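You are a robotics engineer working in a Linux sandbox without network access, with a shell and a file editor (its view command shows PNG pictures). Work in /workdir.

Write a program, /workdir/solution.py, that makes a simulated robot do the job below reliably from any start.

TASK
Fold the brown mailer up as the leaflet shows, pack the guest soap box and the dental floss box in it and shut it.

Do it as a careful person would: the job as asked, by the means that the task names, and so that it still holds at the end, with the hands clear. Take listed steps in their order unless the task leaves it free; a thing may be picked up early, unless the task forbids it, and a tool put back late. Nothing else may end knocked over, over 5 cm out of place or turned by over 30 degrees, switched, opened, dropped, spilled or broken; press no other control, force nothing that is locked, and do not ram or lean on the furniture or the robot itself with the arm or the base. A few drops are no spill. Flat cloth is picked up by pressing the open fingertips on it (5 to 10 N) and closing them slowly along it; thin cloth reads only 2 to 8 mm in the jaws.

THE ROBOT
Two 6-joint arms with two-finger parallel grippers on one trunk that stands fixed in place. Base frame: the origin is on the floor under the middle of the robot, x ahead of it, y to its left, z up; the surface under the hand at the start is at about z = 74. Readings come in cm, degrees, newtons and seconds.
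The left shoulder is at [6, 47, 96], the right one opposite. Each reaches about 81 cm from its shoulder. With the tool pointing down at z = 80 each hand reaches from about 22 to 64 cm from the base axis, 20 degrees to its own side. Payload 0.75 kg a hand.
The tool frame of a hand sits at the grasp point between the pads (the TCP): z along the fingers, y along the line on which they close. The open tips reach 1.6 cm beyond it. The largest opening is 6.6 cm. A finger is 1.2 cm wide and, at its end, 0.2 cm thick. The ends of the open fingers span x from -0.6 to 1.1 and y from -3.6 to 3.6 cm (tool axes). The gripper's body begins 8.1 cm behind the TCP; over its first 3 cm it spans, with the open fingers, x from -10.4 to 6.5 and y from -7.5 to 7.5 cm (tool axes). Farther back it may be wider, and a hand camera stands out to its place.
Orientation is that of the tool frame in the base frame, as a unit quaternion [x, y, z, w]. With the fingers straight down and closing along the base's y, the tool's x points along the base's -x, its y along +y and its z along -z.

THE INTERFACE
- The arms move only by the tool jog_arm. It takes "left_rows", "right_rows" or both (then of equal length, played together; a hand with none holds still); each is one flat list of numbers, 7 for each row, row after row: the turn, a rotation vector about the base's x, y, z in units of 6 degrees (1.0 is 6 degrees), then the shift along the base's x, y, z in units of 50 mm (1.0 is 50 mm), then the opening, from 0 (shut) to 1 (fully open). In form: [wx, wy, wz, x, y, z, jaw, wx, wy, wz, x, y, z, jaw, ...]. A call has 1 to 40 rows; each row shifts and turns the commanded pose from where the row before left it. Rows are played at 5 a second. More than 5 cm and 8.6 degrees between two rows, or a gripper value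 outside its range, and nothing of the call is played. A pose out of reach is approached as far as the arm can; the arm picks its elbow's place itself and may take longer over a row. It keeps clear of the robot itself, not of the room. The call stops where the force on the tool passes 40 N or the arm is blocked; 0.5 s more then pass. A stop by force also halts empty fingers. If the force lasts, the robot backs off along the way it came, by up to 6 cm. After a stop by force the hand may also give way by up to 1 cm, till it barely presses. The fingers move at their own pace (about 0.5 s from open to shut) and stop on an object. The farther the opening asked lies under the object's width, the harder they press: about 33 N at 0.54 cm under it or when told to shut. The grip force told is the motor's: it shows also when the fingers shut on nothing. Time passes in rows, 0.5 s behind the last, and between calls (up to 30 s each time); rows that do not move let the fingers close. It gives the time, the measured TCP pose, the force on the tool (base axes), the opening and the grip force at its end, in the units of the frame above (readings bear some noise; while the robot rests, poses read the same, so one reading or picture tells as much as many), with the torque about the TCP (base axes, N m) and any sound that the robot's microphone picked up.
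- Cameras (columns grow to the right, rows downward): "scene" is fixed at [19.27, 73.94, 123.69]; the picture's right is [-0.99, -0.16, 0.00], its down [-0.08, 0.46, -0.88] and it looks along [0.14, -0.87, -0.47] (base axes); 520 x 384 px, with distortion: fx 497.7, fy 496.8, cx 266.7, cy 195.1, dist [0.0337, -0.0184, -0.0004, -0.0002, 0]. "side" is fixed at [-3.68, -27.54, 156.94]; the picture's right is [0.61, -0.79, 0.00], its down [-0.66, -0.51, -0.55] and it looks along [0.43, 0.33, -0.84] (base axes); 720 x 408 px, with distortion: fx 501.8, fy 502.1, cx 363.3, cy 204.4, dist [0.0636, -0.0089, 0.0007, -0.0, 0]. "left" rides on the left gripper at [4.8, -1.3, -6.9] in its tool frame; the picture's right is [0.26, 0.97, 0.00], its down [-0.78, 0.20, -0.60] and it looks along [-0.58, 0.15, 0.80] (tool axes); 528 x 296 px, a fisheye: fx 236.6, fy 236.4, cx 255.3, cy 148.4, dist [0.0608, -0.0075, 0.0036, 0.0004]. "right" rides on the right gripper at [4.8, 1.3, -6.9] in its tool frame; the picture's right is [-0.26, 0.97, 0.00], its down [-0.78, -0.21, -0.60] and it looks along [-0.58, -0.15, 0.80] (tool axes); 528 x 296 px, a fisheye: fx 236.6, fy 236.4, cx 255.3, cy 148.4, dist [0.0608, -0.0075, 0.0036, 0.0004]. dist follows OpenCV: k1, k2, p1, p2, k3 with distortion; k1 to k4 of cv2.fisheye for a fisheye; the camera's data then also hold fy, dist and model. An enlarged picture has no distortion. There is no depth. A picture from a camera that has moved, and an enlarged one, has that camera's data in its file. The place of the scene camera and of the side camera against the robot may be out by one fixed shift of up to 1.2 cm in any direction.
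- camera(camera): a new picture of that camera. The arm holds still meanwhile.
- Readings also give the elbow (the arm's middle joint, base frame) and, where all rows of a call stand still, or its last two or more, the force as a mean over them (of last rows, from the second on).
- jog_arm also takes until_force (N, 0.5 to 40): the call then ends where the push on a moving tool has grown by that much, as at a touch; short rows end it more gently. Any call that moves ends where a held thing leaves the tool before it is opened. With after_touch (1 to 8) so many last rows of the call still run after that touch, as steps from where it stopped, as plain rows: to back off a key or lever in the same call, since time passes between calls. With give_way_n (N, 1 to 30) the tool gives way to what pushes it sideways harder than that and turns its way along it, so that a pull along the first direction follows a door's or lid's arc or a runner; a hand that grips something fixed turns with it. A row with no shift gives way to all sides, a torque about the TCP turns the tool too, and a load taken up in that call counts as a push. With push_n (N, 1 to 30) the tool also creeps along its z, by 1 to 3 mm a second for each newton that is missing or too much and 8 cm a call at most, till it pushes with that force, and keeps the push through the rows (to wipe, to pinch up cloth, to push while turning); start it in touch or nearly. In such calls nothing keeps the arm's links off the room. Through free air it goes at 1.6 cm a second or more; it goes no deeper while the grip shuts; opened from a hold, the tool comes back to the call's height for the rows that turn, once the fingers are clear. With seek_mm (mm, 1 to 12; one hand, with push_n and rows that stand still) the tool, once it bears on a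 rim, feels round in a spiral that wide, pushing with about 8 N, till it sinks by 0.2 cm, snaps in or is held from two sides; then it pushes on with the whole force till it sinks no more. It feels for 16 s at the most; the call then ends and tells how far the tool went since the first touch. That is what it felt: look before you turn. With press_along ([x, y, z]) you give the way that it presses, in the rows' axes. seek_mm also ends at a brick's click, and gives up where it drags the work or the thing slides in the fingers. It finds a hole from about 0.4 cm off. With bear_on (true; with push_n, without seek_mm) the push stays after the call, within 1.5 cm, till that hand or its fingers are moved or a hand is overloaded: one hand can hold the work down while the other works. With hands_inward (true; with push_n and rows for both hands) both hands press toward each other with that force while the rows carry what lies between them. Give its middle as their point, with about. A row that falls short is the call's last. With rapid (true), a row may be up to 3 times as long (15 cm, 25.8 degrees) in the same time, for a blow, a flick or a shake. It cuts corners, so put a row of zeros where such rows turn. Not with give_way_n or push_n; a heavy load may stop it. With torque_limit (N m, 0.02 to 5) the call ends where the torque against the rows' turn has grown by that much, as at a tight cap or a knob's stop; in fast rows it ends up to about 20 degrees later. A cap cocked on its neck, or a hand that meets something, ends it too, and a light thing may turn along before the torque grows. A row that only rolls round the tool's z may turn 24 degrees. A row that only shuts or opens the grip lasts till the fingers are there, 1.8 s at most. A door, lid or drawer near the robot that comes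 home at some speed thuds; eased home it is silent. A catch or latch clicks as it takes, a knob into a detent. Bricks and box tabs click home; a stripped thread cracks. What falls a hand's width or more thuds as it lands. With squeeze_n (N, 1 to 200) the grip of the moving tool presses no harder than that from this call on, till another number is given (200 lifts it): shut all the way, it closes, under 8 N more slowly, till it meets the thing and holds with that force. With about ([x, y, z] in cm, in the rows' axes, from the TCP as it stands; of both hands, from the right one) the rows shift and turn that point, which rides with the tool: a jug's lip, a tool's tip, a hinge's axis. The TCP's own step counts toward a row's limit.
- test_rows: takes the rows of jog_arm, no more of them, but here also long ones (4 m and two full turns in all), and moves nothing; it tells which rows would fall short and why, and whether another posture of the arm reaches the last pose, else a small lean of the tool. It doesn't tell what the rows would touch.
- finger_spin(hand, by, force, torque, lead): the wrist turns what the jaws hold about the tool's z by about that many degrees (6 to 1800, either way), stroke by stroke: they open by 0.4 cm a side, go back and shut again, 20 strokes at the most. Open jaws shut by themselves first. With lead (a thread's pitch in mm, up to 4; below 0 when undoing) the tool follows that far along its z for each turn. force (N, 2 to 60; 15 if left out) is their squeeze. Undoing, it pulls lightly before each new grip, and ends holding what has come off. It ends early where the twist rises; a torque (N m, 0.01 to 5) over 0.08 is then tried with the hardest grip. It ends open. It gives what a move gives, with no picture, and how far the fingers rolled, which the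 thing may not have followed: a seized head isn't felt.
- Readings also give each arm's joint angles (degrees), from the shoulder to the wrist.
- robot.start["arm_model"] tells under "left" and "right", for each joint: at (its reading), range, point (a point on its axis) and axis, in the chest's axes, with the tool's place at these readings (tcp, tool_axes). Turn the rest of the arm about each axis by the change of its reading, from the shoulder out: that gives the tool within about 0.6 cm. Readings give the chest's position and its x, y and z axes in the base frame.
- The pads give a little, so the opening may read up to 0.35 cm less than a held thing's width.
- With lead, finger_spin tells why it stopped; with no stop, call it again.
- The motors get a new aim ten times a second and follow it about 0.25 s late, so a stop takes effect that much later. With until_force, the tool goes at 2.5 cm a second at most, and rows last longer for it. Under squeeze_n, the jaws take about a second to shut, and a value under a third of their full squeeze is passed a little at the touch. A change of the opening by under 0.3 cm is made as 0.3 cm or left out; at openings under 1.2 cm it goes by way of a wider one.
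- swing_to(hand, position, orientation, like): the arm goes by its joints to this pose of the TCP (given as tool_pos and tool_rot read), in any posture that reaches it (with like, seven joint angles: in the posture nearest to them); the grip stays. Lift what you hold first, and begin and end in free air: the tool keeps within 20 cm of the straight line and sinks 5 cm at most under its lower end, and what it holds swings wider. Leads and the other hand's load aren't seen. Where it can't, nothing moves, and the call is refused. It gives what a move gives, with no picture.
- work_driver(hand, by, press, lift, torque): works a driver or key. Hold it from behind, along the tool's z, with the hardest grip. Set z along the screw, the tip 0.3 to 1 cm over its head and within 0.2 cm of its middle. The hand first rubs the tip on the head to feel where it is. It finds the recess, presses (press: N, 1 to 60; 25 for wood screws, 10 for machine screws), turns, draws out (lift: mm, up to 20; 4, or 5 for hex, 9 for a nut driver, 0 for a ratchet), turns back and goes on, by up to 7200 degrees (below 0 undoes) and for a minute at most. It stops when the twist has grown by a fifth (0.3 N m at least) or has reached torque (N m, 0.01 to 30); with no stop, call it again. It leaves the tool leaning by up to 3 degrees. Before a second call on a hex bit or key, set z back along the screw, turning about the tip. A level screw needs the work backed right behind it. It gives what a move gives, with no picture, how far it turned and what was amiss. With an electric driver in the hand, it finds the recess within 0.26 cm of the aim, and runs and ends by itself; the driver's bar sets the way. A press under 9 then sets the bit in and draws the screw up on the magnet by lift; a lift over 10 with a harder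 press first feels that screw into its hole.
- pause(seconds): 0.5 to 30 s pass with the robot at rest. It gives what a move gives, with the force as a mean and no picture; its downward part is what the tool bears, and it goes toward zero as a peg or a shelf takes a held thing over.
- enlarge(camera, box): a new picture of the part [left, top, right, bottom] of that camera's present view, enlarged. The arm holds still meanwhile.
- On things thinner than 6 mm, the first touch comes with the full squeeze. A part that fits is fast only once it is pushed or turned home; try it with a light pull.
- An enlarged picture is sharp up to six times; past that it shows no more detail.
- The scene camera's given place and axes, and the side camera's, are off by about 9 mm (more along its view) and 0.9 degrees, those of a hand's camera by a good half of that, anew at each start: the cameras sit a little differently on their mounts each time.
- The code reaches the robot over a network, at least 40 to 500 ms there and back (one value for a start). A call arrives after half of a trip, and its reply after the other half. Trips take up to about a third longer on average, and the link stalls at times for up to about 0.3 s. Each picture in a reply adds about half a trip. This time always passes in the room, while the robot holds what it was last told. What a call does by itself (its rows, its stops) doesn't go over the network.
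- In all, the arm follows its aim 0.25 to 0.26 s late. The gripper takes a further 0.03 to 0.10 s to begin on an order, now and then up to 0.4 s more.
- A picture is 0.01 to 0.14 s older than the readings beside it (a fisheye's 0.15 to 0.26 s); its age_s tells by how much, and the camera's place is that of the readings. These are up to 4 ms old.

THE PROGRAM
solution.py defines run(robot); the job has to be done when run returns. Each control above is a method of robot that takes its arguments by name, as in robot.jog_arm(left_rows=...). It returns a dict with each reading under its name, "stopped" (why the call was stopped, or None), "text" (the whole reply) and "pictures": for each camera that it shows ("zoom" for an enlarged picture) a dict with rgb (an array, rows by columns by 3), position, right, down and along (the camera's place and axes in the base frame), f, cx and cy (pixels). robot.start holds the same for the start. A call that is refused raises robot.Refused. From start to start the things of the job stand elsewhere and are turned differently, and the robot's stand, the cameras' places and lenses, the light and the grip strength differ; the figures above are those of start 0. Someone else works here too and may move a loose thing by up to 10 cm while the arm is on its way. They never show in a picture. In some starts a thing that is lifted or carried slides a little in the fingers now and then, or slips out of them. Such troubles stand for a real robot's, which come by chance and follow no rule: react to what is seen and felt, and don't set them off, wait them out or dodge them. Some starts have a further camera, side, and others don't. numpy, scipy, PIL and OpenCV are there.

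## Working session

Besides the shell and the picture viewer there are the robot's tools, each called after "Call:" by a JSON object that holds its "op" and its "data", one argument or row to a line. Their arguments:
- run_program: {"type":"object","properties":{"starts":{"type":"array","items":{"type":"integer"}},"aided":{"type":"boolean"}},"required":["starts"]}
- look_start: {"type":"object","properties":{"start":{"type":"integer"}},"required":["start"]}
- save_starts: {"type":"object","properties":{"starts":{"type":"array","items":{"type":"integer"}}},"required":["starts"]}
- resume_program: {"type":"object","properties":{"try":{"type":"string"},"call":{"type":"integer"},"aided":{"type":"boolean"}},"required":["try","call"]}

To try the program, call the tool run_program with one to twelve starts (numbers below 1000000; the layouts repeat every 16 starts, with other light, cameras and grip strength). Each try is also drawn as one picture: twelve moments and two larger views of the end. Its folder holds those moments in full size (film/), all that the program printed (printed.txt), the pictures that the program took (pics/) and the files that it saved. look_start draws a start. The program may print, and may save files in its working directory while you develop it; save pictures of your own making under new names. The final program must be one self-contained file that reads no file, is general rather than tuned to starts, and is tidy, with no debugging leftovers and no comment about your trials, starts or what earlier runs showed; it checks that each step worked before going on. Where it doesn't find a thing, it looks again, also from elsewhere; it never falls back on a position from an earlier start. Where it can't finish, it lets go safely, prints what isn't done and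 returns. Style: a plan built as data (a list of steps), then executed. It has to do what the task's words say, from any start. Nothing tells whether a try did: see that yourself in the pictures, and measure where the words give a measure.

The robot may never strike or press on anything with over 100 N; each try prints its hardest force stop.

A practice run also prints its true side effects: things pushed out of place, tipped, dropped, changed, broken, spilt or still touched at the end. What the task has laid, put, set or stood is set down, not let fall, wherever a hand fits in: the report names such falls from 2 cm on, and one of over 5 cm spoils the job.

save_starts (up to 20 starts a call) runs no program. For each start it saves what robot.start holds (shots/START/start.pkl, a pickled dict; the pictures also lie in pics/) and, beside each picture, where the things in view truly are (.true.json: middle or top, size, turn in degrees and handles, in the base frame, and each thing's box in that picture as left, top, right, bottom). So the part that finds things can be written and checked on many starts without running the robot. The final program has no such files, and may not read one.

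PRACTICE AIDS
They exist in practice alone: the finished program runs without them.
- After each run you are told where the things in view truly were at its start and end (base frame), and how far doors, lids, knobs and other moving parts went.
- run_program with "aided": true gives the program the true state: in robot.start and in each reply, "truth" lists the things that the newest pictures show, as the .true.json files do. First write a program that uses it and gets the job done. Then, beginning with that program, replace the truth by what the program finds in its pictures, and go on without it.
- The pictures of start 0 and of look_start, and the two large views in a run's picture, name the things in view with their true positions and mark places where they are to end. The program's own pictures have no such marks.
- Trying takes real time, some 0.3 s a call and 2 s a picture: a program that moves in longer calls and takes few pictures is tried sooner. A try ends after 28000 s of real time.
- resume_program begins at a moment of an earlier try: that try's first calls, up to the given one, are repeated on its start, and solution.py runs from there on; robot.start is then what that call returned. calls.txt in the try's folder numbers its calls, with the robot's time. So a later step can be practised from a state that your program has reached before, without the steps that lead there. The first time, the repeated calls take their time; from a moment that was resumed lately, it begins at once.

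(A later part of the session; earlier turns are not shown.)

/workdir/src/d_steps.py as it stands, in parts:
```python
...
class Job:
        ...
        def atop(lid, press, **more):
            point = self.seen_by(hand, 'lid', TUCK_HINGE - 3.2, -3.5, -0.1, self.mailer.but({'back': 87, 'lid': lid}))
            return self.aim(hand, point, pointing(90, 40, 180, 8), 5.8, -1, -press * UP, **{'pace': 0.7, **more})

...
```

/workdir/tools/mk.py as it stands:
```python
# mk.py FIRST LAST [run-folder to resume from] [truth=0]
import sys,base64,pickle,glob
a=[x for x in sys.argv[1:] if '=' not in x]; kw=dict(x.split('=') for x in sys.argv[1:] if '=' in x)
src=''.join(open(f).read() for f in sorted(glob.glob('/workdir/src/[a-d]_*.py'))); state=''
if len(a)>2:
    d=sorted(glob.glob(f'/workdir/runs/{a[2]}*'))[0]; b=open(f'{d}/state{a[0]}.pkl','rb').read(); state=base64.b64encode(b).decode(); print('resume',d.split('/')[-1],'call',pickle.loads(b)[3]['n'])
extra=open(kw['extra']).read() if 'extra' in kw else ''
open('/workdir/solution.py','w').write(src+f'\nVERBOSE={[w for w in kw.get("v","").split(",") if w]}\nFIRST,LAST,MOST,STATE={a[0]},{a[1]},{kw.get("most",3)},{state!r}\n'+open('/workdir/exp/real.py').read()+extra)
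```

```bash
cd /workdir && ls && cat tools/final.sh && wc -l src/* && ls runs | tail -15
```

```text
exp
keep
pics
runs
shots
sim
solution.py
src
start0
tools
view
#!/bin/bash
cd /workdir && cat src/a_model.py src/b_motion.py src/c_vision.py src/d_steps.py > solution.py && python3 - <<'PY'
import ast,re
s=open('/workdir/solution.py').read(); t=ast.parse(s)
names=set()
for n in ast.walk(t):
    if isinstance(n,(ast.FunctionDef,ast.ClassDef)): names.add(n.name)
    elif isinstance(n,ast.Name) and isinstance(n.ctx,ast.Store): names.add(n.id)
    elif isinstance(n,ast.alias): names.add(n.asname or n.name)
    elif isinstance(n,ast.Attribute) and isinstance(n.ctx,ast.Store): names.add(n.attr)
print('unused:',[n for n in names if len(re.findall(r'\b%s\b'%n,s))<2])
print('long lines:',[i+1 for i,l in enumerate(s.split('\n')) if len(l)>125], 'lines',s.count('\n'))
PY
  227 src/a_model.py
  327 src/b_motion.py
  415 src/c_vision.py
  823 src/d_steps.py
 1792 total
079_start13
079_start14
079_start15
079_start16
080_start15
081_start15
082_start15
083_start15
084_start15
085_start15
086_start14
087_start19
087_start21
087_start24
087_start31
```

```bash
cd /workdir && cat exp/x_tk.py && grep -n "def tuck_in" -A60 src/*
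```

```text
_stroke=Arms.stroke
def _rep_stroke(A,paths,**k):
    spy=A.robot; (hand,path),=paths.items(); a=A[hand]
    parts=[path[:-6],path[-6:-2],path[-2:]] if len(path)>9 else [[a.aim.toward(path[0],f).but(rows=2)] for f in(.33,.67,1)]+[path[1:]] if len(path)==2 and path[0].rows==5 else [path]
    for part in parts:
        _stroke(A,{hand:part},**k)
        if len(parts)==1: continue
        spy.fresh=set(); spy.camera(camera=OTHER[hand]); spy.camera(camera=hand); t=spy.true
        log('lo',t.local(a.pose(1).point).round(1),'up',t.local(a.pose(-1).point).round(1),'F',a.force.round(),*[f"{n[0]}{t[n]:.0f}{'' if n in spy.fresh else '?'}" for n in('front','back','lid','tuck')],t.state[:3],spy.things['brown mailer']['tilt'])
Arms.stroke=_rep_stroke
src/d_steps.py:654:    def tuck_in(self, hand):
src/d_steps.py-655-        """Pinches the tuck flap under the lid, near the steadying hand, and leads it behind the front wall."""
src/d_steps.py-656-        self.hold(OTHER[hand], 'steady')
src/d_steps.py-657-
src/d_steps.py-658-        def at(lid, tuck, push=0.0, gap=0.0, **more):
src/d_steps.py-659-            back = np.interp(push, (0, 3), (self.mailer['back'], 85))
src/d_steps.py-660-            shape = self.mailer.but({'back': back, 'lid': lid, 'tuck': tuck})
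src/d_steps.py-661-            return self.aim(hand, self.seen_by(hand, 'tuck', TUCK_HINGE + 3.2, -3.5, -0.1, shape),
src/d_steps.py-662-                            pointing(90, 40, 180, back + lid + tuck / 2 - 180), 6.4 * cos(tuck / 2) + 0.4 + gap, 1,
src/d_steps.py-663-                            -push * vec(cos(back + lid), 0, sin(back + lid)), **{'pace': 0.7, **more})
src/d_steps.py-664-
src/d_steps.py-665-        def atop(lid, press, **more):
src/d_steps.py-666-            point = self.seen_by(hand, 'lid', TUCK_HINGE - 3.2, -3.5, -0.1, self.mailer.but({'back': 87, 'lid': lid}))
src/d_steps.py-667-            return self.aim(hand, point, pointing(90, 40, 180, 8), 5.8, -1, -press * UP, **{'pace': 0.7, **more})
src/d_steps.py-668-
src/d_steps.py-669-        lid, tuck = self.mailer['lid'], self.mailer['tuck']
src/d_steps.py-670-        tipped = min(lid + 10, 62)
src/d_steps.py-671-        reach = at(lid, tuck, pace=1.5).moved(self.mailer.frames()['lid'][0] @ (0.9, 0, -1.1))
src/d_steps.py-672-        bend = [at(tipped + part * (45 - tipped), tuck + part * (115 - tuck), 5 * part, ramp(part, 0, 0.3), rows=2)
src/d_steps.py-673-                for part in np.linspace(0, 1, 5)]
src/d_steps.py-674-        self.follow(hand, [reach.backed(5), reach, at(tipped, tuck).moved(0.7 * UP)] + bend + [at(45, 115, 5, rows=6)]
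src/d_steps.py-675-                    + [at(angle, 115, 3) for angle in np.linspace(45, 72, 6)], 1)
src/d_steps.py-676-        self.arms.stroke({hand: [atop(70, 1, rows=5), atop(83, 4)]})
src/d_steps.py-677-        self.arms.stroke({hand: [atop(70, 0), atop(65, 0).backed(9, pace=2)]})
src/d_steps.py-678-        self.mailer['lid'], self.mailer['tuck'] = 83, 93
src/d_steps.py-679-
src/d_steps.py-680-    def shut_lid(self, hand):
src/d_steps.py-681-        self.hold(OTHER[hand], 'steady')
src/d_steps.py-682-        above, press = self.on_lid(hand, self.mailer['lid'], 1.5), self.on_lid(hand, 93, force=-13 * UP, rows=5)
src/d_steps.py-683-        self.follow(hand, [above.backed(5), above, self.on_lid(hand, 90, force=-3 * UP, pace=0.6), press, press,
src/d_steps.py-684-                           self.on_lid(hand, 80, rows=3), self.on_lid(hand, 80).backed(5, pace=2)], 1)
src/d_steps.py-685-        self.mailer['lid'] = self.mailer['tuck'] = 90
src/d_steps.py-686-        self.secured['lid'] = True
src/d_steps.py-687-        self.let_go()
src/d_steps.py-688-
src/d_steps.py-689-    # -------- what counts as done
src/d_steps.py-690-
src/d_steps.py-691-    def is_surveyed(self):
src/d_steps.py-692-        return bool(self.places)
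src/d_steps.py-693-
src/d_steps.py-694-    def is_within(self, place):
src/d_steps.py-695-        return bool(np.all(np.abs(self.mailer.local(place)[:2]) < (HALF_DEPTH, HALF_WIDTH)))
src/d_steps.py-696-
src/d_steps.py-697-    def is_by_the_lid(self, place):
src/d_steps.py-698-        return self.mailer['back'] > 20 and np.linalg.norm(self.mailer.local(place)) < 27
src/d_steps.py-699-
src/d_steps.py-700-    def is_aside(self, name):
src/d_steps.py-701-        """Whether a good lies out of the hands' way and within easy reach."""
src/d_steps.py-702-        if name not in self.goods:
src/d_steps.py-703-            return False
src/d_steps.py-704-        place = self.goods[name].place
src/d_steps.py-705-        return all(abs(place[1] - y) > ELBOW_ROOM for _, y, _ in self.places.values()) and place[0] > 26 \
src/d_steps.py-706-            and np.linalg.norm((place - shoulder(self.nearer_hand(place)))[:2]) < 56.5
src/d_steps.py-707-
src/d_steps.py-708-    def is_cleared(self, name):
src/d_steps.py-709-        return self.is_tray() or self.is_aside(name)
src/d_steps.py-710-
src/d_steps.py-711-    def is_lined_up(self):
src/d_steps.py-712-        if not self.places:
src/d_steps.py-713-            return False
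src/d_steps.py-714-        off = self.mailer.state[:3] - self.work_place()
```

```bash
cd /workdir && export OMP_NUM_THREADS=1 && python3 tools/mk.py 30 32 087_start21 most=1 extra=exp/x_tk.py; wc -l solution.py
```

```text
resume 087_start21 call 507
1923 solution.py
```

Call:
{"op": "resume_program", "data": {
  "try": "087_start21",
  "call": 507,
  "aided": true
}}

```text
start 21: the program ran to its end; ended at 1007 s after 33 calls; force stops 0; side effects: order box right roll is still touched; picture: runs/088_start21/film.png
truly, at the start (base frame, cm): brown mailer middle [33.5, 3.7, 74.1], turned -78.0 degrees; guest soap box middle [43.1, 23.4, 74.9], turned 89.0 degrees; brown mailer inside top [33.9, 3.8, 74.3], turned -78.0 degrees; dental floss box middle [38.7, -28.7, 74.8], turned 28.0 degrees; brown mailer left outer wall middle [31.0, 15.2, 74.1], turned to -0.0 degrees (shut 90.0, open 0.0); brown mailer right wall top middle [36.6, -11.0, 74.1], turned to -0.0 degrees (shut 90.0, open 0.0); brown mailer left wall top middle [30.4, 18.3, 74.1], turned to -0.0 degrees (shut 90.0, open 0.0); brown mailer right inner wall middle [37.3, -14.1, 74.1], turned to -0.0 degrees (shut 90.0, open 0.0); brown mailer right outer wall middle [35.9, -7.8, 74.1], turned to -0.0 degrees (shut 90.0, open 0.0); brown mailer left back ear middle [39.0, 15.8, 74.1], turned to 0.0 degrees (shut 90.0, open 0.0); brown mailer right front ear middle [28.0, -8.5, 74.1], turned to -0.0 degrees (shut 90.0, open 0.0); brown mailer left inner wall middle [29.7, 21.4, 74.1], turned to -0.0 degrees (shut 90.0, open 0.0); brown mailer left front ear middle [23.5, 12.5, 74.1], turned to -0.0 degrees (shut 90.0, open 0.0); brown mailer back wall middle [41.4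, 5.3, 74.1], turned to -0.0 degrees (shut 90.0, open 0.0); brown mailer right back ear middle [43.5, -5.2, 74.1], turned to 0.0 degrees (shut 90.0, open 0.0); brown mailer front wall middle [25.6, 2.0, 74.1], turned to 0.0 degrees (shut 90.0, open 0.0)
truly, at the end (base frame, cm): brown mailer middle [41.0, 0.2, 74.1], turned -87.0 degrees; guest soap box middle [41.5, 2.9, 75.2], turned 3.0 degrees; brown mailer inside top [41.4, 0.3, 74.3], turned -87.0 degrees; dental floss box middle [41.6, -2.7, 75.1], turned -177.0 degrees; brown mailer right wall top middle [41.5, -8.2, 79.9], turned to 94.2 degrees (shut 90.0, open 0.0); brown mailer right outer wall middle [41.5, -8.5, 77.1], turned to 90.4 degrees (shut 90.0, open 0.0); brown mailer right lid wing middle [41.3, -7.2, 78.0], turned to 95.5 degrees (shut 90.0, open 0.0); brown mailer right inner wall middle [41.4, -7.8, 77.1], turned to 85.1 degrees (shut 90.0, open 0.0); brown mailer right front ear middle [38.5, -8.4, 76.9], turned to 89.9 degrees (shut 90.0, open 0.0); brown mailer right back ear middle [44.3, -8.1, 76.9], turned to 89.9 degrees (shut 90.0, open 0.0); brown mailer lid middle [41.0, 0.2, 80.1], turned to 86.8 degrees (shut 90.0, open 0.0); brown mailer tuck flap middle [36.1, 0.0, 77.7], turned to 92.7 degrees (shut 90.0, open 0.0); brown mailer front wall middle [35.8, 0.0, 77.0], turned to 89.2 degrees (shut 90.0, open 0.0); brown mailer back wall middle [46.1, 0.5, 77.1], turned to 91.2 degrees (shut 90.0, open 0.0); brown mailer left wall top middle [40.5, 8.8, 79.9], turned to 94.2 degrees (shut 90.0, open 0.0); brown mailer left lid wing middle [40.5, 7.7, 78.0], turned to 96.4 degrees (shut 90.0, open 0.0)
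truly, parts that move: brown mailer left outer wall turns from 90 (shut) to 0 (open) degrees: -0 at the start, -0 to 90.5 on the way, 89.5 at the end; brown mailer right wall top turns from 90 (shut) to 0 (open) degrees: -0 at the start, -0 to 98.1 on the way, 94.2 at the end; brown mailer left wall top turns from 90 (shut) to 0 (open) degrees: -0 at the start, -0 to 97.9 on the way, 94.2 at the end; brown mailer right inner wall turns from 90 (shut) to 0 (open) degrees: -0 at the start, -0 to 93.8 on the way, 85.1 at the end; brown mailer right outer wall turns from 90 (shut) to 0 (open) degrees: -0 at the start, -0 to 90.5 on the way, 90.4 at the end; brown mailer left back ear turns from 90 (shut) to 0 (open) degrees: 0 at the start, -36.7 to 146.2 on the way, 89.4 at the end; brown mailer right front ear turns from 90 (shut) to 0 (open) degrees: -0 at the start, -38.2 to 146.8 on the way, 89.9 at the end; brown mailer left inner wall turns from 90 (shut) to 0 (open) degrees: -0 at the start, -0 to 93.5 on the way, 85 at the end
```

```bash
cd /workdir && cat runs/088_start21/log.txt | tail -40
```

```text
lo [-2.9 -3.4 10.2] up [ 0.9 -3.4 10.6] F [ 4. -8. -3.] f90 b88 l47 t123 [41.   0.2  3. ] 0
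lo [-3.7 -3.4  8. ] up [-0.1 -3.4  9.5] F [-0. -1.  2.] f90 b89 l59 t125 [41.   0.2  3. ] 0
lo [-3.8 -3.4  6.3] up [-0.6 -3.5  8.5] F [-1.  0.  6.] f90 b89 l69 t126 [41.   0.2  3. ] 0
lo [-4.2 -3.5  7. ] up [-0.3 -3.4  8.9] F [-0. -0. -2.] f89 b91 l63 t120 [41.   0.2  3. ] 0
lo [-5.2 -3.4  7.4] up [-0.2 -3.3  8.9] F [ 2. -2. -3.] f89 b91 l62 t105 [41.   0.2  3. ] 0
lo [-5.9 -3.2  8.1] up [-0.1 -3.2  9. ] F [-4.  5.  4.] f89 b91 l61 t105 [41.   0.2  3. ] 0
lo [-7.  -3.1  6. ] up [-1.2 -3.2  6.8] F [ 1. -1.  5.] f89 b91 l85 t94 [41.   0.2  3. ] 0
#31 [32] tuck flap in t1007 c540 M 40.6 0.0 1.9 | front=89 back=94 lid=85 tuck=93 lbe=89 lfe=89 lw=98 lo=89 lt=89 li=89 rbe=89 rfe=89 rw=93 ro=89 rt=89 ri=89 
```

```bash
cd /workdir && export OMP_NUM_THREADS=1 && tools/e <<'EOF'
sub(D,"[atop(70, 1, rows=5), atop(83, 4)]","[atop(76, 1, rows=5), atop(83, 4)]")
EOF
python3 tools/mk.py 30 32 087_start21 most=1 extra=exp/x_tk.py
```

```text
resume 087_start21 call 507
```

Call:
{"op": "resume_program", "data": {
  "try": "087_start21",
  "call": 507,
  "aided": true
}}

```text
start 21: the program ran to its end; ended at 1008 s after 33 calls; force stops 0; side effects: order box right roll is still touched; picture: runs/089_start21/film.png
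truly, at the start (base frame, cm): brown mailer middle [33.5, 3.7, 74.1], turned -78.0 degrees; guest soap box middle [43.1, 23.4, 74.9], turned 89.0 degrees; brown mailer inside top [33.9, 3.8, 74.3], turned -78.0 degrees; dental floss box middle [38.7, -28.7, 74.8], turned 28.0 degrees; brown mailer left outer wall middle [31.0, 15.2, 74.1], turned to -0.0 degrees (shut 90.0, open 0.0); brown mailer right wall top middle [36.6, -11.0, 74.1], turned to -0.0 degrees (shut 90.0, open 0.0); brown mailer left wall top middle [30.4, 18.3, 74.1], turned to -0.0 degrees (shut 90.0, open 0.0); brown mailer right inner wall middle [37.3, -14.1, 74.1], turned to -0.0 degrees (shut 90.0, open 0.0); brown mailer right outer wall middle [35.9, -7.8, 74.1], turned to -0.0 degrees (shut 90.0, open 0.0); brown mailer left back ear middle [39.0, 15.8, 74.1], turned to 0.0 degrees (shut 90.0, open 0.0); brown mailer right front ear middle [28.0, -8.5, 74.1], turned to -0.0 degrees (shut 90.0, open 0.0); brown mailer left inner wall middle [29.7, 21.4, 74.1], turned to -0.0 degrees (shut 90.0, open 0.0); brown mailer left front ear middle [23.5, 12.5, 74.1], turned to -0.0 degrees (shut 90.0, open 0.0); brown mailer back wall middle [41.4, 5.3, 74.1], turned to -0.0 degrees (shut 90.0, open 0.0); brown mailer right back ear middle [43.5, -5.2, 74.1], turned to 0.0 degrees (shut 90.0, open 0.0); brown mailer front wall middle [25.6, 2.0, 74.1], turned to 0.0 degrees (shut 90.0, open 0.0)
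truly, at the end (base frame, cm): brown mailer middle [41.0, 0.2, 74.1], turned -87.0 degrees; guest soap box middle [41.6, 2.9, 75.2], turned 3.0 degrees; brown mailer right wall top middle [41.5, -8.2, 79.9], turned to 94.2 degrees (shut 90.0, open 0.0); brown mailer right outer wall middle [41.5, -8.5, 77.1], turned to 90.4 degrees (shut 90.0, open 0.0); brown mailer right lid wing middle [41.3, -7.2, 78.1], turned to 95.5 degrees (shut 90.0, open 0.0); brown mailer lid middle [41.0, 0.2, 80.2], turned to 86.1 degrees (shut 90.0, open 0.0); brown mailer tuck flap middle [36.1, 0.0, 77.9], turned to 93.3 degrees (shut 90.0, open 0.0); brown mailer front wall middle [35.8, 0.0, 77.0], turned to 89.2 degrees (shut 90.0, open 0.0); brown mailer back wall middle [46.1, 0.5, 77.1], turned to 91.2 degrees (shut 90.0, open 0.0); brown mailer left wall top middle [40.5, 8.8, 79.9], turned to 94.2 degrees (shut 90.0, open 0.0); brown mailer left lid wing middle [40.5, 7.7, 78.1], turned to 96.4 degrees (shut 90.0, open 0.0); brown mailer left outer wall middle [40.5, 9.1, 77.1], turned to 89.5 degrees (shut 90.0, open 0.0); leaflet middle [70.8, 1.6, 87.3], turned -91.0 degrees
truly, parts that move: brown mailer left outer wall turns from 90 (shut) to 0 (open) degrees: -0 at the start, -0 to 89.5 on the way, 89.5 at the end; brown mailer right wall top turns from 90 (shut) to 0 (open) degrees: -0 at the start, -0 to 94.2 on the way, 94.2 at the end; brown mailer left wall top turns from 90 (shut) to 0 (open) degrees: -0 at the start, -0 to 94.2 on the way, 94.2 at the end; brown mailer right inner wall turns from 90 (shut) to 0 (open) degrees: -0 at the start, -0 to 85.1 on the way, 85.1 at the end; brown mailer right outer wall turns from 90 (shut) to 0 (open) degrees: -0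 at the start, -0 to 90.4 on the way, 90.4 at the end; brown mailer left back ear turns from 90 (shut) to 0 (open) degrees: 0 at the start, 0 to 0 on the way, 0 at the end; brown mailer right front ear turns from 90 (shut) to 0 (open) degrees: -0 at the start, -0 to 90 on the way, 89.9 at the end; brown mailer left inner wall turns from 90 (shut) to 0 (open) degrees: -0 at the start, -0 to 85.1 on the way, 85.1 at the end
```

```bash
cd /workdir && cat runs/089_start21/log.txt | tail -40; for r in runs/07[239]_* runs/087_*; do echo $r $(grep -c "tuck flap in" $r/log.txt); done
```

```text
lo [-2.9 -3.3 10.2] up [ 0.9 -3.4 10.6] F [ 4. -8. -2.] f90 b88 l46 t122 [41.   0.2  3. ] 0
lo [-3.6 -3.4  8.1] up [-0.1 -3.4  9.7] F [-1.  1.  4.] f90 b89 l58 t125 [41.   0.2  3. ] 0
lo [-3.8 -3.5  6.5] up [-0.6 -3.5  8.7] F [-3.  1.  5.] f90 b89 l68 t126 [41.   0.2  3. ] 0
lo [-4.4 -3.5  6.9] up [-0.4 -3.5  8.9] F [-0.  0. -3.] f90 b90 l64 t116 [41.   0.2  3. ] 0
lo [-5.4 -3.4  7.1] up [-0.4 -3.4  8.7] F [ 2. -0. -3.] f90 b91 l65 t105 [41.   0.2  3. ] 0
lo [-6.5 -3.3  7.5] up [-0.6 -3.3  8.4] F [-2.  4.  3.] f90 b91 l69 t104 [41.   0.2  3. ] 0
lo [-7.4 -3.2  6.1] up [-1.5 -3.3  6.9] F [ 2. -1.  5.] f89 b91 l85 t94 [41.   0.2  3. ] 0
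#31 [32] tuck flap in t1007 c540 M 40.6 0.0 1.8 | front=89 back=92 lid=86 tuck=93 lbe=89 lfe=89 lw=98 lo=89 lt=89 li=89 rbe=89 rfe=89 rw=93 ro=89 rt=89 ri=89 
runs/072_start2 1
runs/072_start4 1
runs/072_start5 1
runs/072_start7 1
runs/073_start1 1
runs/073_start10 1
runs/073_start3 1
runs/073_start6 1
runs/073_start8 2
runs/073_start9 1
runs/079_start11 1
runs/079_start12 1
runs/079_start13 1
runs/079_start14 2
runs/079_start15 1
runs/079_start16 1
runs/087_start19 2
runs/087_start21 2
runs/087_start24 1
runs/087_start31 1
```

```bash
cd /workdir && tools/final.sh && awk 'length>120 {print FILENAME": "FNR": "length}' src/*.py | wc -l; awk 'length>125 {print FILENAME": "FNR": "$0}' src/*.py
```

```text
unused: ['__setitem__', 'run']
long lines: [547, 627, 1350, 1389] lines 1792
19
src/b_motion.py: 320:                 self.play({hand: [(q, openings[hand], np.zeros(3)) for q in route[:count]] for hand, route in routes.items()})
src/c_vision.py: 73:                      'dental floss box': ramp(-self.warmth - self.yellowness, 0.12, 0.24) * ramp(-self.yellowness, -0.05, 0.02)}
src/d_steps.py: 381:             if not again or np.linalg.norm(again.place - good.place) > 1.5 or abs(wrap(again.heading - good.heading, 180)) > 15:
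src/d_steps.py: 420:         self.arms.stroke({hand: [free, free.but(rows=3), free.moved(2 * UP), self.aim(hand, (-0.5, 1, 12), PACKING, free.opening)]})
```

```bash
cd /workdir && sed -n 1,430p src/d_steps.py
```

```text
# ---------------------------------------------------------------- the steps

def pointing(heading, dip, roll=0, lean=0):
    """Tool axes in the mailer's frame, as for the left hand.

    heading 0 points to the lid and 90 inward, dip 90 is straight down; roll 0 has the hand camera
    underneath; lean then tips the whole hand toward the robot."""
    return rot_y(-lean) @ rot_z(-heading) @ rot_y(90 + dip) @ rot_z(roll)


def slide_in(start, distance):
    """A fingertip is set on the table and moved ahead just above it."""
    ahead = unit(start.axes[:, 2] * (1, 1, 0))
    start = start.but(point=(*start.point[:2], TABLE + 0.15))
    return [start.moved(3 * UP), start.moved(0.9 * UP), start.but(rows=3),
            start.moved(distance * ahead + 0.45 * UP, pace=0.7)]


WALLS = {'back': 1, 'front': -1}
ROLL = ('outer', 'top', 'inner')
INSIDE_PIN = ('pin', (0.3, 2.5), (90, 70, 60, 12))
PACKING = pointing(0, 70, 180)
ELBOW_ROOM = 30.5           # the hands work low over the table this far to either side of the mailer


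class Job:
    def __init__(self, robot):
        self.robot = robot
        self.arms = Arms(robot)
        self.eyes = Eyes(robot, self.arms)
        self.mailer = Mailer(34, 0, 0)
        self.seen = False           # whether nothing has touched the mailer since the last look
        self.room = None
        self.places = {}
        self.goods = {}
        self.packed = {}            # for each packed good, how far to the left it lies
        self.sliding_force = dict.fromkeys(SIDE, 5)
        self.holds = {}
        self.secured = dict.fromkeys([*SIDE, 'lid'], False)     # whether each was pressed home

    def attempt(self, step):
        """Does a step, then looks at the mailer."""
        self.guarded(step, *step.act)
        self.seen = False
        for _ in range(2 * self.is_surveyed()):
            self.guarded(step, Job.look, step.moves)

    def guarded(self, step, method, *arguments):
        try:
            method(self, *arguments)
        except (Failed, self.robot.Refused) as trouble:
            print(f'Trouble with "{step.words}": {trouble}')
            self.back_off()

    # -------- helpers

    def aim(self, hand, point, axes, opening, finger=0, force=(0, 0, 0), mailer=None, **more):
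        """A pose given in the mailer's frame as for the left hand, mirrored for the right one."""
        mailer = mailer or self.mailer
        s, frame = SIDE[hand], mailer.axes
        mirror = np.diag([1, s, 1])
        return Aim(mailer.at(*mirror @ point), frame @ mirror @ axes @ mirror, opening, s * finger,
                   frame @ mirror @ force, **more)

    def seen_by(self, hand, panel, u, v, z, mailer=None):
        """Where a point of the flat blank is in the mailer's frame, both mirrored for the right hand."""
        s, mailer = SIDE[hand], mailer or self.mailer
        return mailer.local(mailer.point(panel, u, s * v, z)) * (1, s, 1)

    def obstacles(self):
        frames = self.mailer.frames()
        points = np.vstack([PANEL_POINTS[name] @ axes.T + shift for name, (axes, shift) in frames.items()])
        return np.c_[points, np.full(len(points), 0.3)]

    def travel(self, paths):
        self.arms.travel(paths, self.obstacles())

    def follow(self, hand, path, settle_at=None, **options):
        """Travels to the path's first pose and goes through the others."""
        self.travel({hand: path})
        if settle_at is not None:
            if settle_at:
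                self.arms.stroke({hand: path[1:settle_at + 1]})
            self.arms.settle(hand)
        rest = path[(settle_at or 0) + 1:]
        if rest:
            self.arms.stroke({hand: rest}, **options)

    def together(self, path_of, settle_at):
        paths = {hand: path_of(hand) for hand in SIDE}
        self.travel(paths)
        if settle_at:
            self.arms.stroke({hand: path[1:settle_at + 1] for hand, path in paths.items()})
        self.arms.settle(*SIDE)
        self.arms.stroke({hand: path[settle_at + 1:] for hand, path in paths.items()})

    def peer(self, hand, place, axes, distance):
        """The pose from which a hand's camera sees a place over its fingertips."""
        camera = place - axes @ (CLEAR_SIGHT * (1, SIDE[hand], 1)) * distance
        return Aim(camera + axes @ (TIP - (4.8, -1.3 * SIDE[hand], -6.9)), axes, FULL_OPEN)

    def sight(self, hand, axes, target, distance, mailer=None):
        """The same for a place and axes given in the mailer's frame."""
        aim = self.aim(hand, target, axes, 0, mailer=mailer)
        return self.peer(hand, aim.point, aim.axes, distance)

    def views_from(self, axes, target, distance, mailer=None):
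        self.travel({hand: [self.sight(hand, axes, target, distance, mailer)] for hand in SIDE if hand not in self.holds})
        self.arms.wait(0.5)
        return [self.eyes.view(hand) for hand in SIDE]

    def lookout(self):
        return (pointing(80, 48), (2, 2, 7), 29) if self.is_tray() else (pointing(85, 68), (0, 7, 2), 27)

    def in_reach(self):
        """The mailer's place, drawn in to where both hands can look at it."""
        return Mailer(*np.clip(self.mailer.state[:3], (30, -8, -10), (46, 8, 10)))

    def waiting(self, hand):
        return self.sight(hand, *self.lookout(), self.in_reach())

    def stand_by(self, hand):
        self.travel({hand: [self.waiting(hand)]})

    def make_way(self, hand, aim):
        """Takes a hand aside if it is near a pose that the other is about to go to."""
        if np.linalg.norm(self.arms[hand].aim.point - aim.point) < 30:
            self.stand_by(hand)

    def look(self, unsure=()):
        """Finds the mailer and its folds anew, if need be from higher up."""
        if self.seen:
            return
        hidden = [crease for crease in CREASES if not carried_by('lid', crease)
                  and (self.is_tray() or crease.split()[0] in self.holds)]
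        if self.is_tray():
            self.mailer = self.mailer.but({crease: 89 for crease in hidden})
        for lookout in (self.lookout(), (pointing(90, 84), (0, 0, 0), 40), (pointing(70, 77), (0, 0, 0), 36)):
            views = self.views_from(*lookout, self.in_reach())
            mailer, share = self.eyes.track(views, self.mailer, unsure, set(hidden) - set(WALLS))
            if share > 0.4:
                moved = np.linalg.norm(mailer.at(0, 0, 0) - self.mailer.at(0, 0, 0))
                self.mailer, self.seen = mailer, True
                if self.holds and moved > 2.5:
                    raise Failed('the mailer has slipped from under the hand')
                return
            if self.holds:
                raise Failed('the mailer is not where it is held')
        raise Failed('the mailer is not to be seen')

    def over(self, hand, place):
        """Tool axes that suit a place on the table: straight down when near, leaning when far."""
        x, y, _ = place - shoulder(hand)
        return pointing(-np.degrees(np.arctan2(y, x)), np.interp(np.hypot(x, y), (35, 60), (90, 62)))

    def survey(self):
        """Finds the flat mailer, tunes arms and cameras on it, and chooses where on the table to work."""
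        views = [self.eyes.view(hand) for hand in SIDE]
        views += self.views_from(pointing(50, 90), (4, 27, 0), 38) + self.views_from(pointing(90, 89), (2, 5, 0), 38)
        mailer, match = search_blank(views[2:] + [View(self.robot.camera(camera='scene')['pictures']['scene'])])
        if match < 0.3:
            self.mailer = Mailer(self.mailer.state[0] + 5, 0, 0)
            raise Failed('the flat mailer is not to be seen')
        x, y, _ = mailer.at(4, 0, 0)
        self.mailer, middle = mailer, Mailer(np.clip(x, 34, 42), np.clip(y, -7, 7), 0)
        for axes, target, distance in [(pointing(90, 72, 65), (-3, 6, 0), 21), (pointing(90, 80), (0, 8, 0), 19),
                                       (pointing(100, 55, -20), (2, 0, 5), 22), (pointing(100, 50, -90), (9, 5, 0), 22),
                                       (pointing(90, 75, -70), (5, 7, 0), 22), (pointing(30, 75, -50), (4, 12, 0), 22)]:
            views += self.views_from(axes, target, distance, middle)
        self.mailer, share = self.eyes.calibrate(views, mailer)
        if share < SURE_SHARE:
            self.mailer = Mailer(34, 0, 0)
            raise Failed('the pictures of the mailer do not agree')
        found = {name: search_good(views[:6], name) for name in GOODS}
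        self.goods = {name: Good(name, place, None) for name, place in found.items() if place is not None}
        self.room = room_on_table(views[:6], self.mailer, self.goods.values())
        self.places = {'blank': self.best_place(33, 26.5), 'box': self.best_place(41, 12)}

    def room_at(self, points):
        return sample(self.room, points[..., 1::-1] - GRID[0, 0, 1::-1])

    def best_place(self, liked, length):
        """Where the mailer has room on the table and both hands reach it well."""
        needed = [(u, s * v, 0) for s in (1, -1) for u, v in
                  [(-9, 16), (-4, 20), (-1, 23), (9, 16), (0.7 * length, 12.6), (length, 6), (length, 0)]]
        places = corners(np.arange(30, 45), np.arange(-6, 7), (0,))
        room = self.room_at(places[:, None] + needed)
        return places[np.argmin(np.abs(places - (liked, 0, 0)) @ (1, 1.2, 0) + 4 * np.maximum(2 - room, 0).max(1))]

    # -------- holding the mailer

    def hold(self, hand, how, *where):
        """Has one hand hold the mailer, and the other look at it."""
        if self.holds != {hand: (how, where)}:
            self.let_go()
            self.stand_by(OTHER[hand])
            self.holds, self.seen = {hand: (how, where)}, False
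            self.follow(hand, getattr(self, how)(hand, *where), 1)
            excess = self.arms[hand].force[2] - 25
            if excess > 0:
                self.arms.stroke({hand: [self.arms[hand].aim.but(force=self.arms[hand].aim.force + excess * UP, rows=1)]})
        self.look()

    def let_go(self):
        holds, self.holds = self.holds, {}
        for hand, (how, _) in holds.items():
            free = self.arms[hand].aim.but(force=(0, 0, 0), rows=3)
            free = free.but(opening=3) if how == 'clamp' else free.moved(0.8 * UP)
            self.seen = False
            self.arms.stroke({hand: [free, free.backed(6, pace=3, rows=1).moved(2 * UP)]})

    def back_off(self):
        """Sets down what is carried, and frees both hands from whatever they were doing."""
        self.holds, self.seen = {}, False
        for hand in SIDE:
            arm = self.arms[hand]
            if arm.squeeze == GENTLE_SQUEEZE and arm.width > 1:
                with suppress(Failed, self.robot.Refused):
                    self.arms.stroke({hand: [arm.pose().but(point=(*arm.pose().point[:2], TABLE + 1), opening=0)]},
                                     until_force=12)
            arm.squeeze = FULL_SQUEEZE
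            free = arm.pose().moved(0.4 * UP, opening=min(arm.width + 2, FULL_OPEN), rows=4)
            if free.point[2] < TABLE + 24:
                with suppress(Failed, self.robot.Refused):
                    self.arms.stroke({hand: [free, free.backed(6, rows=1).moved(2 * UP)]})

    def withdraw(self):
        """Lets go of the mailer and lifts both hands well clear of it."""
        with suppress(Failed, self.robot.Refused):
            self.let_go()
        with suppress(Failed, self.robot.Refused):
            self.travel({hand: [self.sight(hand, pointing(90, 84), (0, 10, 0), 38, Mailer(36, 0, 0))] for hand in SIDE})

    def pin(self, hand, place, posture, opening=0, force=19):
        """Presses the card down with both fingertips; place is that of the one nearer the lid."""
        axes = pointing(*posture)
        on = self.aim(hand, (*place, CARD + 0.5 * abs(axes[2, 0])), axes, opening, 1).by_finger(0)
        return [on.backed(4).moved(3 * UP), on.moved(0.8 * UP), on.but(force=-force * UP, rows=4)]

    def clamp(self, hand, mailer=None):
        """Grips the front wall, stands it upright and presses it down."""
        shape = (mailer or self.mailer).copy()

        def at(angle, opening, **more):
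            shape['front'] = angle
            point = self.seen_by(hand, 'front', -HALF_DEPTH - 3.8, 2.6, CARD / 2, shape)
            return self.aim(hand, point, pointing(90, 54, 180, 90 - angle), opening, mailer=shape, **more)

        now, upright = self.mailer['front'], 90 if any(map(self.is_rolled, SIDE)) else 86.5
        return [at(now, 3).backed(6), at(now, 3), at(now, 0, rows=3), at(upright, 0, force=-10 * UP, rows=3)]

    def work_place(self):
        return self.places['blank' if self.mailer['back'] < 60 else 'box']

    def line_up(self):
        """Slides the mailer to where it is worked on, with its lid away from the robot."""
        self.let_go()
        self.look()
        standing = max(self.mailer[hand + ' outer'] for hand in SIDE) > 20
        if standing:
            self.hold('left' if self.mailer.state[1] > 0 else 'right', 'clamp')
        stages = [self.mailer.copy() for _ in range(6)]
        for stage, part in zip(stages, np.linspace(0, 1, 6)):
            stage.state[:3] += part * (self.work_place() - stage.state[:3])
        if standing:
            self.arms.stroke({hand: [self.clamp(hand, stage)[-1].but(force=(0, 0, 0)) for stage in stages]
                              for hand in self.holds})
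            self.mailer = stages[-1]
            self.let_go()
            return
        turned = self.mailer.state[2]
        spread = rot_z(-turned / 2)[:, 1] * np.interp(abs(turned), (10, 25), (11.5, 8))

        def slide(hand):
            path = [Aim(stage.at(*vec(2, 0, CARD + 0.2) + SIDE[hand] * spread), pointing(95 * SIDE[hand], 62), 0,
                        force=-5 * UP, pace=1, rows=2) for stage in stages]
            path[1:] = [b.but(force=b.force + 3 * unit(b.point - a.point + 1e-9)) for a, b in zip(path, path[1:])]
            return [path[0].moved(lift * UP, force=(0, 0, 0)) for lift in (3, 0.8)] + path + [path[-1].but(force=-5 * UP)] \
                + [path[-1].moved(lift * UP, force=(0, 0, 0), pace=3) for lift in (0.8, 4)]

        self.together(slide, 1)
        self.mailer = stages[-1]

    # -------- the goods

    def nearer_hand(self, place):
        return 'left' if (self.mailer.local(place) if self.is_tray() else place)[1] > 0 else 'right'

    def find(self, name):
        """Looks for a good where it was last seen, then in the mailer, then all over the table."""
        last = [self.goods.pop(name).place] if name in self.goods else []
        places = last + [self.mailer.at(0, 0, 0)] + list(corners((36, 54), (22, -22, 42, -42), (TABLE,)))
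        for place in places:
            hand = self.nearer_hand(place)
            if self.is_tray() and self.is_within(place):
                aim = self.aim(hand, (-0.5, 0, 12), PACKING, FULL_OPEN)
                guesses = [self.mailer.at(0.4, v, CARD) for v in (2.7, -2.7)]
            else:
                aim = self.peer(hand, place, self.over(hand, place), 36 if self.is_by_the_lid(place) else 24)
                guesses = [None]
            self.make_way(OTHER[hand], aim)
            self.travel({hand: [aim]})
            self.arms.wait(0.5)
            for guess in guesses:
                good = self.eyes.spot(hand, name, guess)
                if good:
                    self.goods[name] = good
                    return good
            self.stand_by(hand)
        raise Failed(f'the {name} is not to be seen')

    def slide_good(self, good, goal):
        """Draws a good along with the fingertips on its top; if it stays behind, they press harder the next time."""
        hand = self.nearer_hand(good.place)
        leaning = self.is_by_the_lid(good.place) and good.place[0] > 35
        start, end = (Aim(place + (good.size[2] + 0.1) * UP,
                          self.mailer.axes @ PACKING if leaning else self.over(hand, place),
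                          1.5, force=-self.sliding_force[hand] * UP, rows=3) for place in (good.place, goal))
        self.follow(hand, [start.backed(0).moved(lift * UP) for lift in (7, 0.8)]
                    + [start, end.but(force=end.force + 2 * unit(goal - good.place)), end]
                    + [end.backed(0).moved(lift * UP, pace=3, rows=2) for lift in (0.8, 7)], 1)
        good.place = goal
        if np.linalg.norm(self.find(good.name).place - goal) > 2:
            self.sliding_force[hand] = min(self.sliding_force[hand] + 4, 13)

    def set_aside(self, name):
        """Slides a good to the nearest place that is out of the hands' way and easy to pick it from."""
        self.let_go()
        good = self.find(name)
        if not self.is_aside(name):
            hand, y = self.nearer_hand(good.place), GRID[..., 1]
            aside = np.min([SIDE[hand] * (y - place[1]) for place in self.places.values()], 0)
            lacking = np.max([ELBOW_ROOM + 3 - aside, 5.5 - self.room, 35 - GRID[..., 0], 0 * y,
                              np.linalg.norm((GRID - shoulder(hand))[..., :2], axis=2) - 52], 0)
            cost = np.linalg.norm(GRID - good.place, axis=2) + 8 * lacking
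            goal = GRID[np.unravel_index(cost.argmin(), cost.shape)]
            if np.linalg.norm(goal - good.place) > 1.5:
                self.slide_good(good, goal)

    def grip_on(self, hand, good):
        """The better of the two grips across a good with the lean that the hand needs in the mailer."""
        arm, options = self.arms[hand], []
        for heading in (good.heading, good.heading + 180):
            grip = Aim(good.place + 0.75 * UP, rot_z(heading) @ PACKING, FULL_OPEN)
            q = arm.posture([grip])
            body = arm.balls(q, FULL_OPEN)[:6]
            gap = min(clearance(body, self.obstacles()), self.room_at(body).min() * 0.3 + 1)
            options.append((1000 * arm.strain([grip, grip.moved(7 * UP)], q) + 30 * max(1 - gap, 0)
                            + 2 * max(58 - q[2], 0) + 0.1 * abs(q[5]), heading, grip))
        return min(options)[2]

    def pack(self, name):
        self.let_go()
        self.look()
        good = self.find(name)
        hand = self.nearer_hand(good.place)
        goal = self.mailer.at(0.5, 2.8 * (-np.sign(sum(self.packed.values())) or SIDE[hand]), CARD)
        if not self.is_within(good.place):
            if not self.is_aside(name):
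                self.set_aside(name)
            self.carry(hand, self.pick(hand, name), goal)
        elif not self.lies_well(good):
            self.slide_good(good, goal)
        if self.lies_well(self.find(name)):
            self.packed[name] = self.mailer.local(self.goods[name].place)[1]

    def lies_well(self, good):
        """Whether a good lies in the mailer, clear of where the wings and the tuck flap come down."""
        return bool(np.all(np.abs(self.mailer.local(good.corners())[:, :2] - (0.7, 0)) < (4.7, 6.9)))

    def pick(self, hand, name):
        """Comes down on a good, looking again on the way, and grips it gently."""
        arm, good = self.arms[hand], self.goods[name]
        grip = self.grip_on(hand, good)
        self.travel({hand: [grip.moved(7 * UP), grip]})
        for height in (3, 0):
            self.arms.wait(0.5)
            again = self.eyes.spot(hand, name, good.place)
            if not again or np.linalg.norm(again.place - good.place) > 1.5 or abs(wrap(again.heading - good.heading, 180)) > 15:
                raise Failed(f'the {name} is not where it was')
            grip = grip.moved(again.place - good.place, axes=rot_z(wrap(again.heading - good.heading, 180)) @ grip.axes)
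            good = self.goods[name] = again
            self.arms.stroke({hand: [grip.moved(height * UP)]})
            self.arms.settle(hand)
        arm.squeeze = GENTLE_SQUEEZE
        self.arms.stroke({hand: [grip.but(opening=0), grip.but(opening=0, rows=5)]})
        self.check_grip(hand, good)
        return good

    def check_grip(self, hand, good):
        if abs(self.arms[hand].width - good.size[1] + 0.1) > 0.55:
            raise Failed(f'the {good.name} is not between the fingers')

    def carry(self, hand, good, goal):
        """Carries a good low over the table, lifts it over the side wall and sets it down inside."""
        arm, grip = self.arms[hand], self.arms[hand].aim
        held = grip.moved(1.2 * UP, rows=2)
        square, beside, above = (self.aim(hand, point, PACKING, 0, pace=2.5)
                                 for point in ((-2, 29, 2), (-1, 16.5, 2), (-1, 15.5, 8)))
        twist = to_rotvec(square.axes @ grip.axes.T)[2]
        ways = [[held.toward(square, part).but(axes=rot_z(part * degrees) @ held.axes) for part in np.linspace(0, 1, 7)]
                for degrees in (twist, twist - 360 * np.sign(twist))]
        self.arms.stroke({hand: min(ways, key=lambda way: arm.strain(way, arm.wanted)) + [beside]})
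        good.place = vec(*beside.point[:2], TABLE)
        self.check_grip(hand, good)
        self.arms.wait(0.5)
        tips = arm.pose().point
        seen = self.eyes.spot(hand, good.name, tips - 0.75 * UP)
        slid = np.clip((seen.place - tips) @ self.mailer.axes[:, 0], -0.6, 2.5) if seen else 0
        down = Aim(goal + 0.7 * UP - slid * self.mailer.axes[:, 0], above.axes, 0, pace=1.8)
        self.seen = False
        self.arms.stroke({hand: [above, down.moved(7 * UP, pace=2.5), down.moved(2.2 * UP)]})
        good.place = goal
        self.arms.settle(hand)
        self.arms.stroke({hand: [down.but(rows=3), down.but(force=-2 * UP, rows=2)]})
        arm.squeeze = FULL_SQUEEZE
        free = down.but(opening=good.size[1] + 0.9)
        self.arms.stroke({hand: [free, free.but(rows=3), free.moved(2 * UP), self.aim(hand, (-0.5, 1, 12), PACKING, free.opening)]})

    # -------- folding

    def flick(self, hand, edge, heading, length, angle=50, push=14):
        """Lifts a flap off the table by a fingertip pushed on its edge, and lets it spring back part way."""
        held = self.arms[OTHER[hand]].aim
        touch = self.aim(hand, (*edge, 0.15), pointing(heading, 68, -90), 5.5, 1)
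        ahead = unit(touch.axes[:, 2] * (1, 1, 0))

        def braced(path):
```

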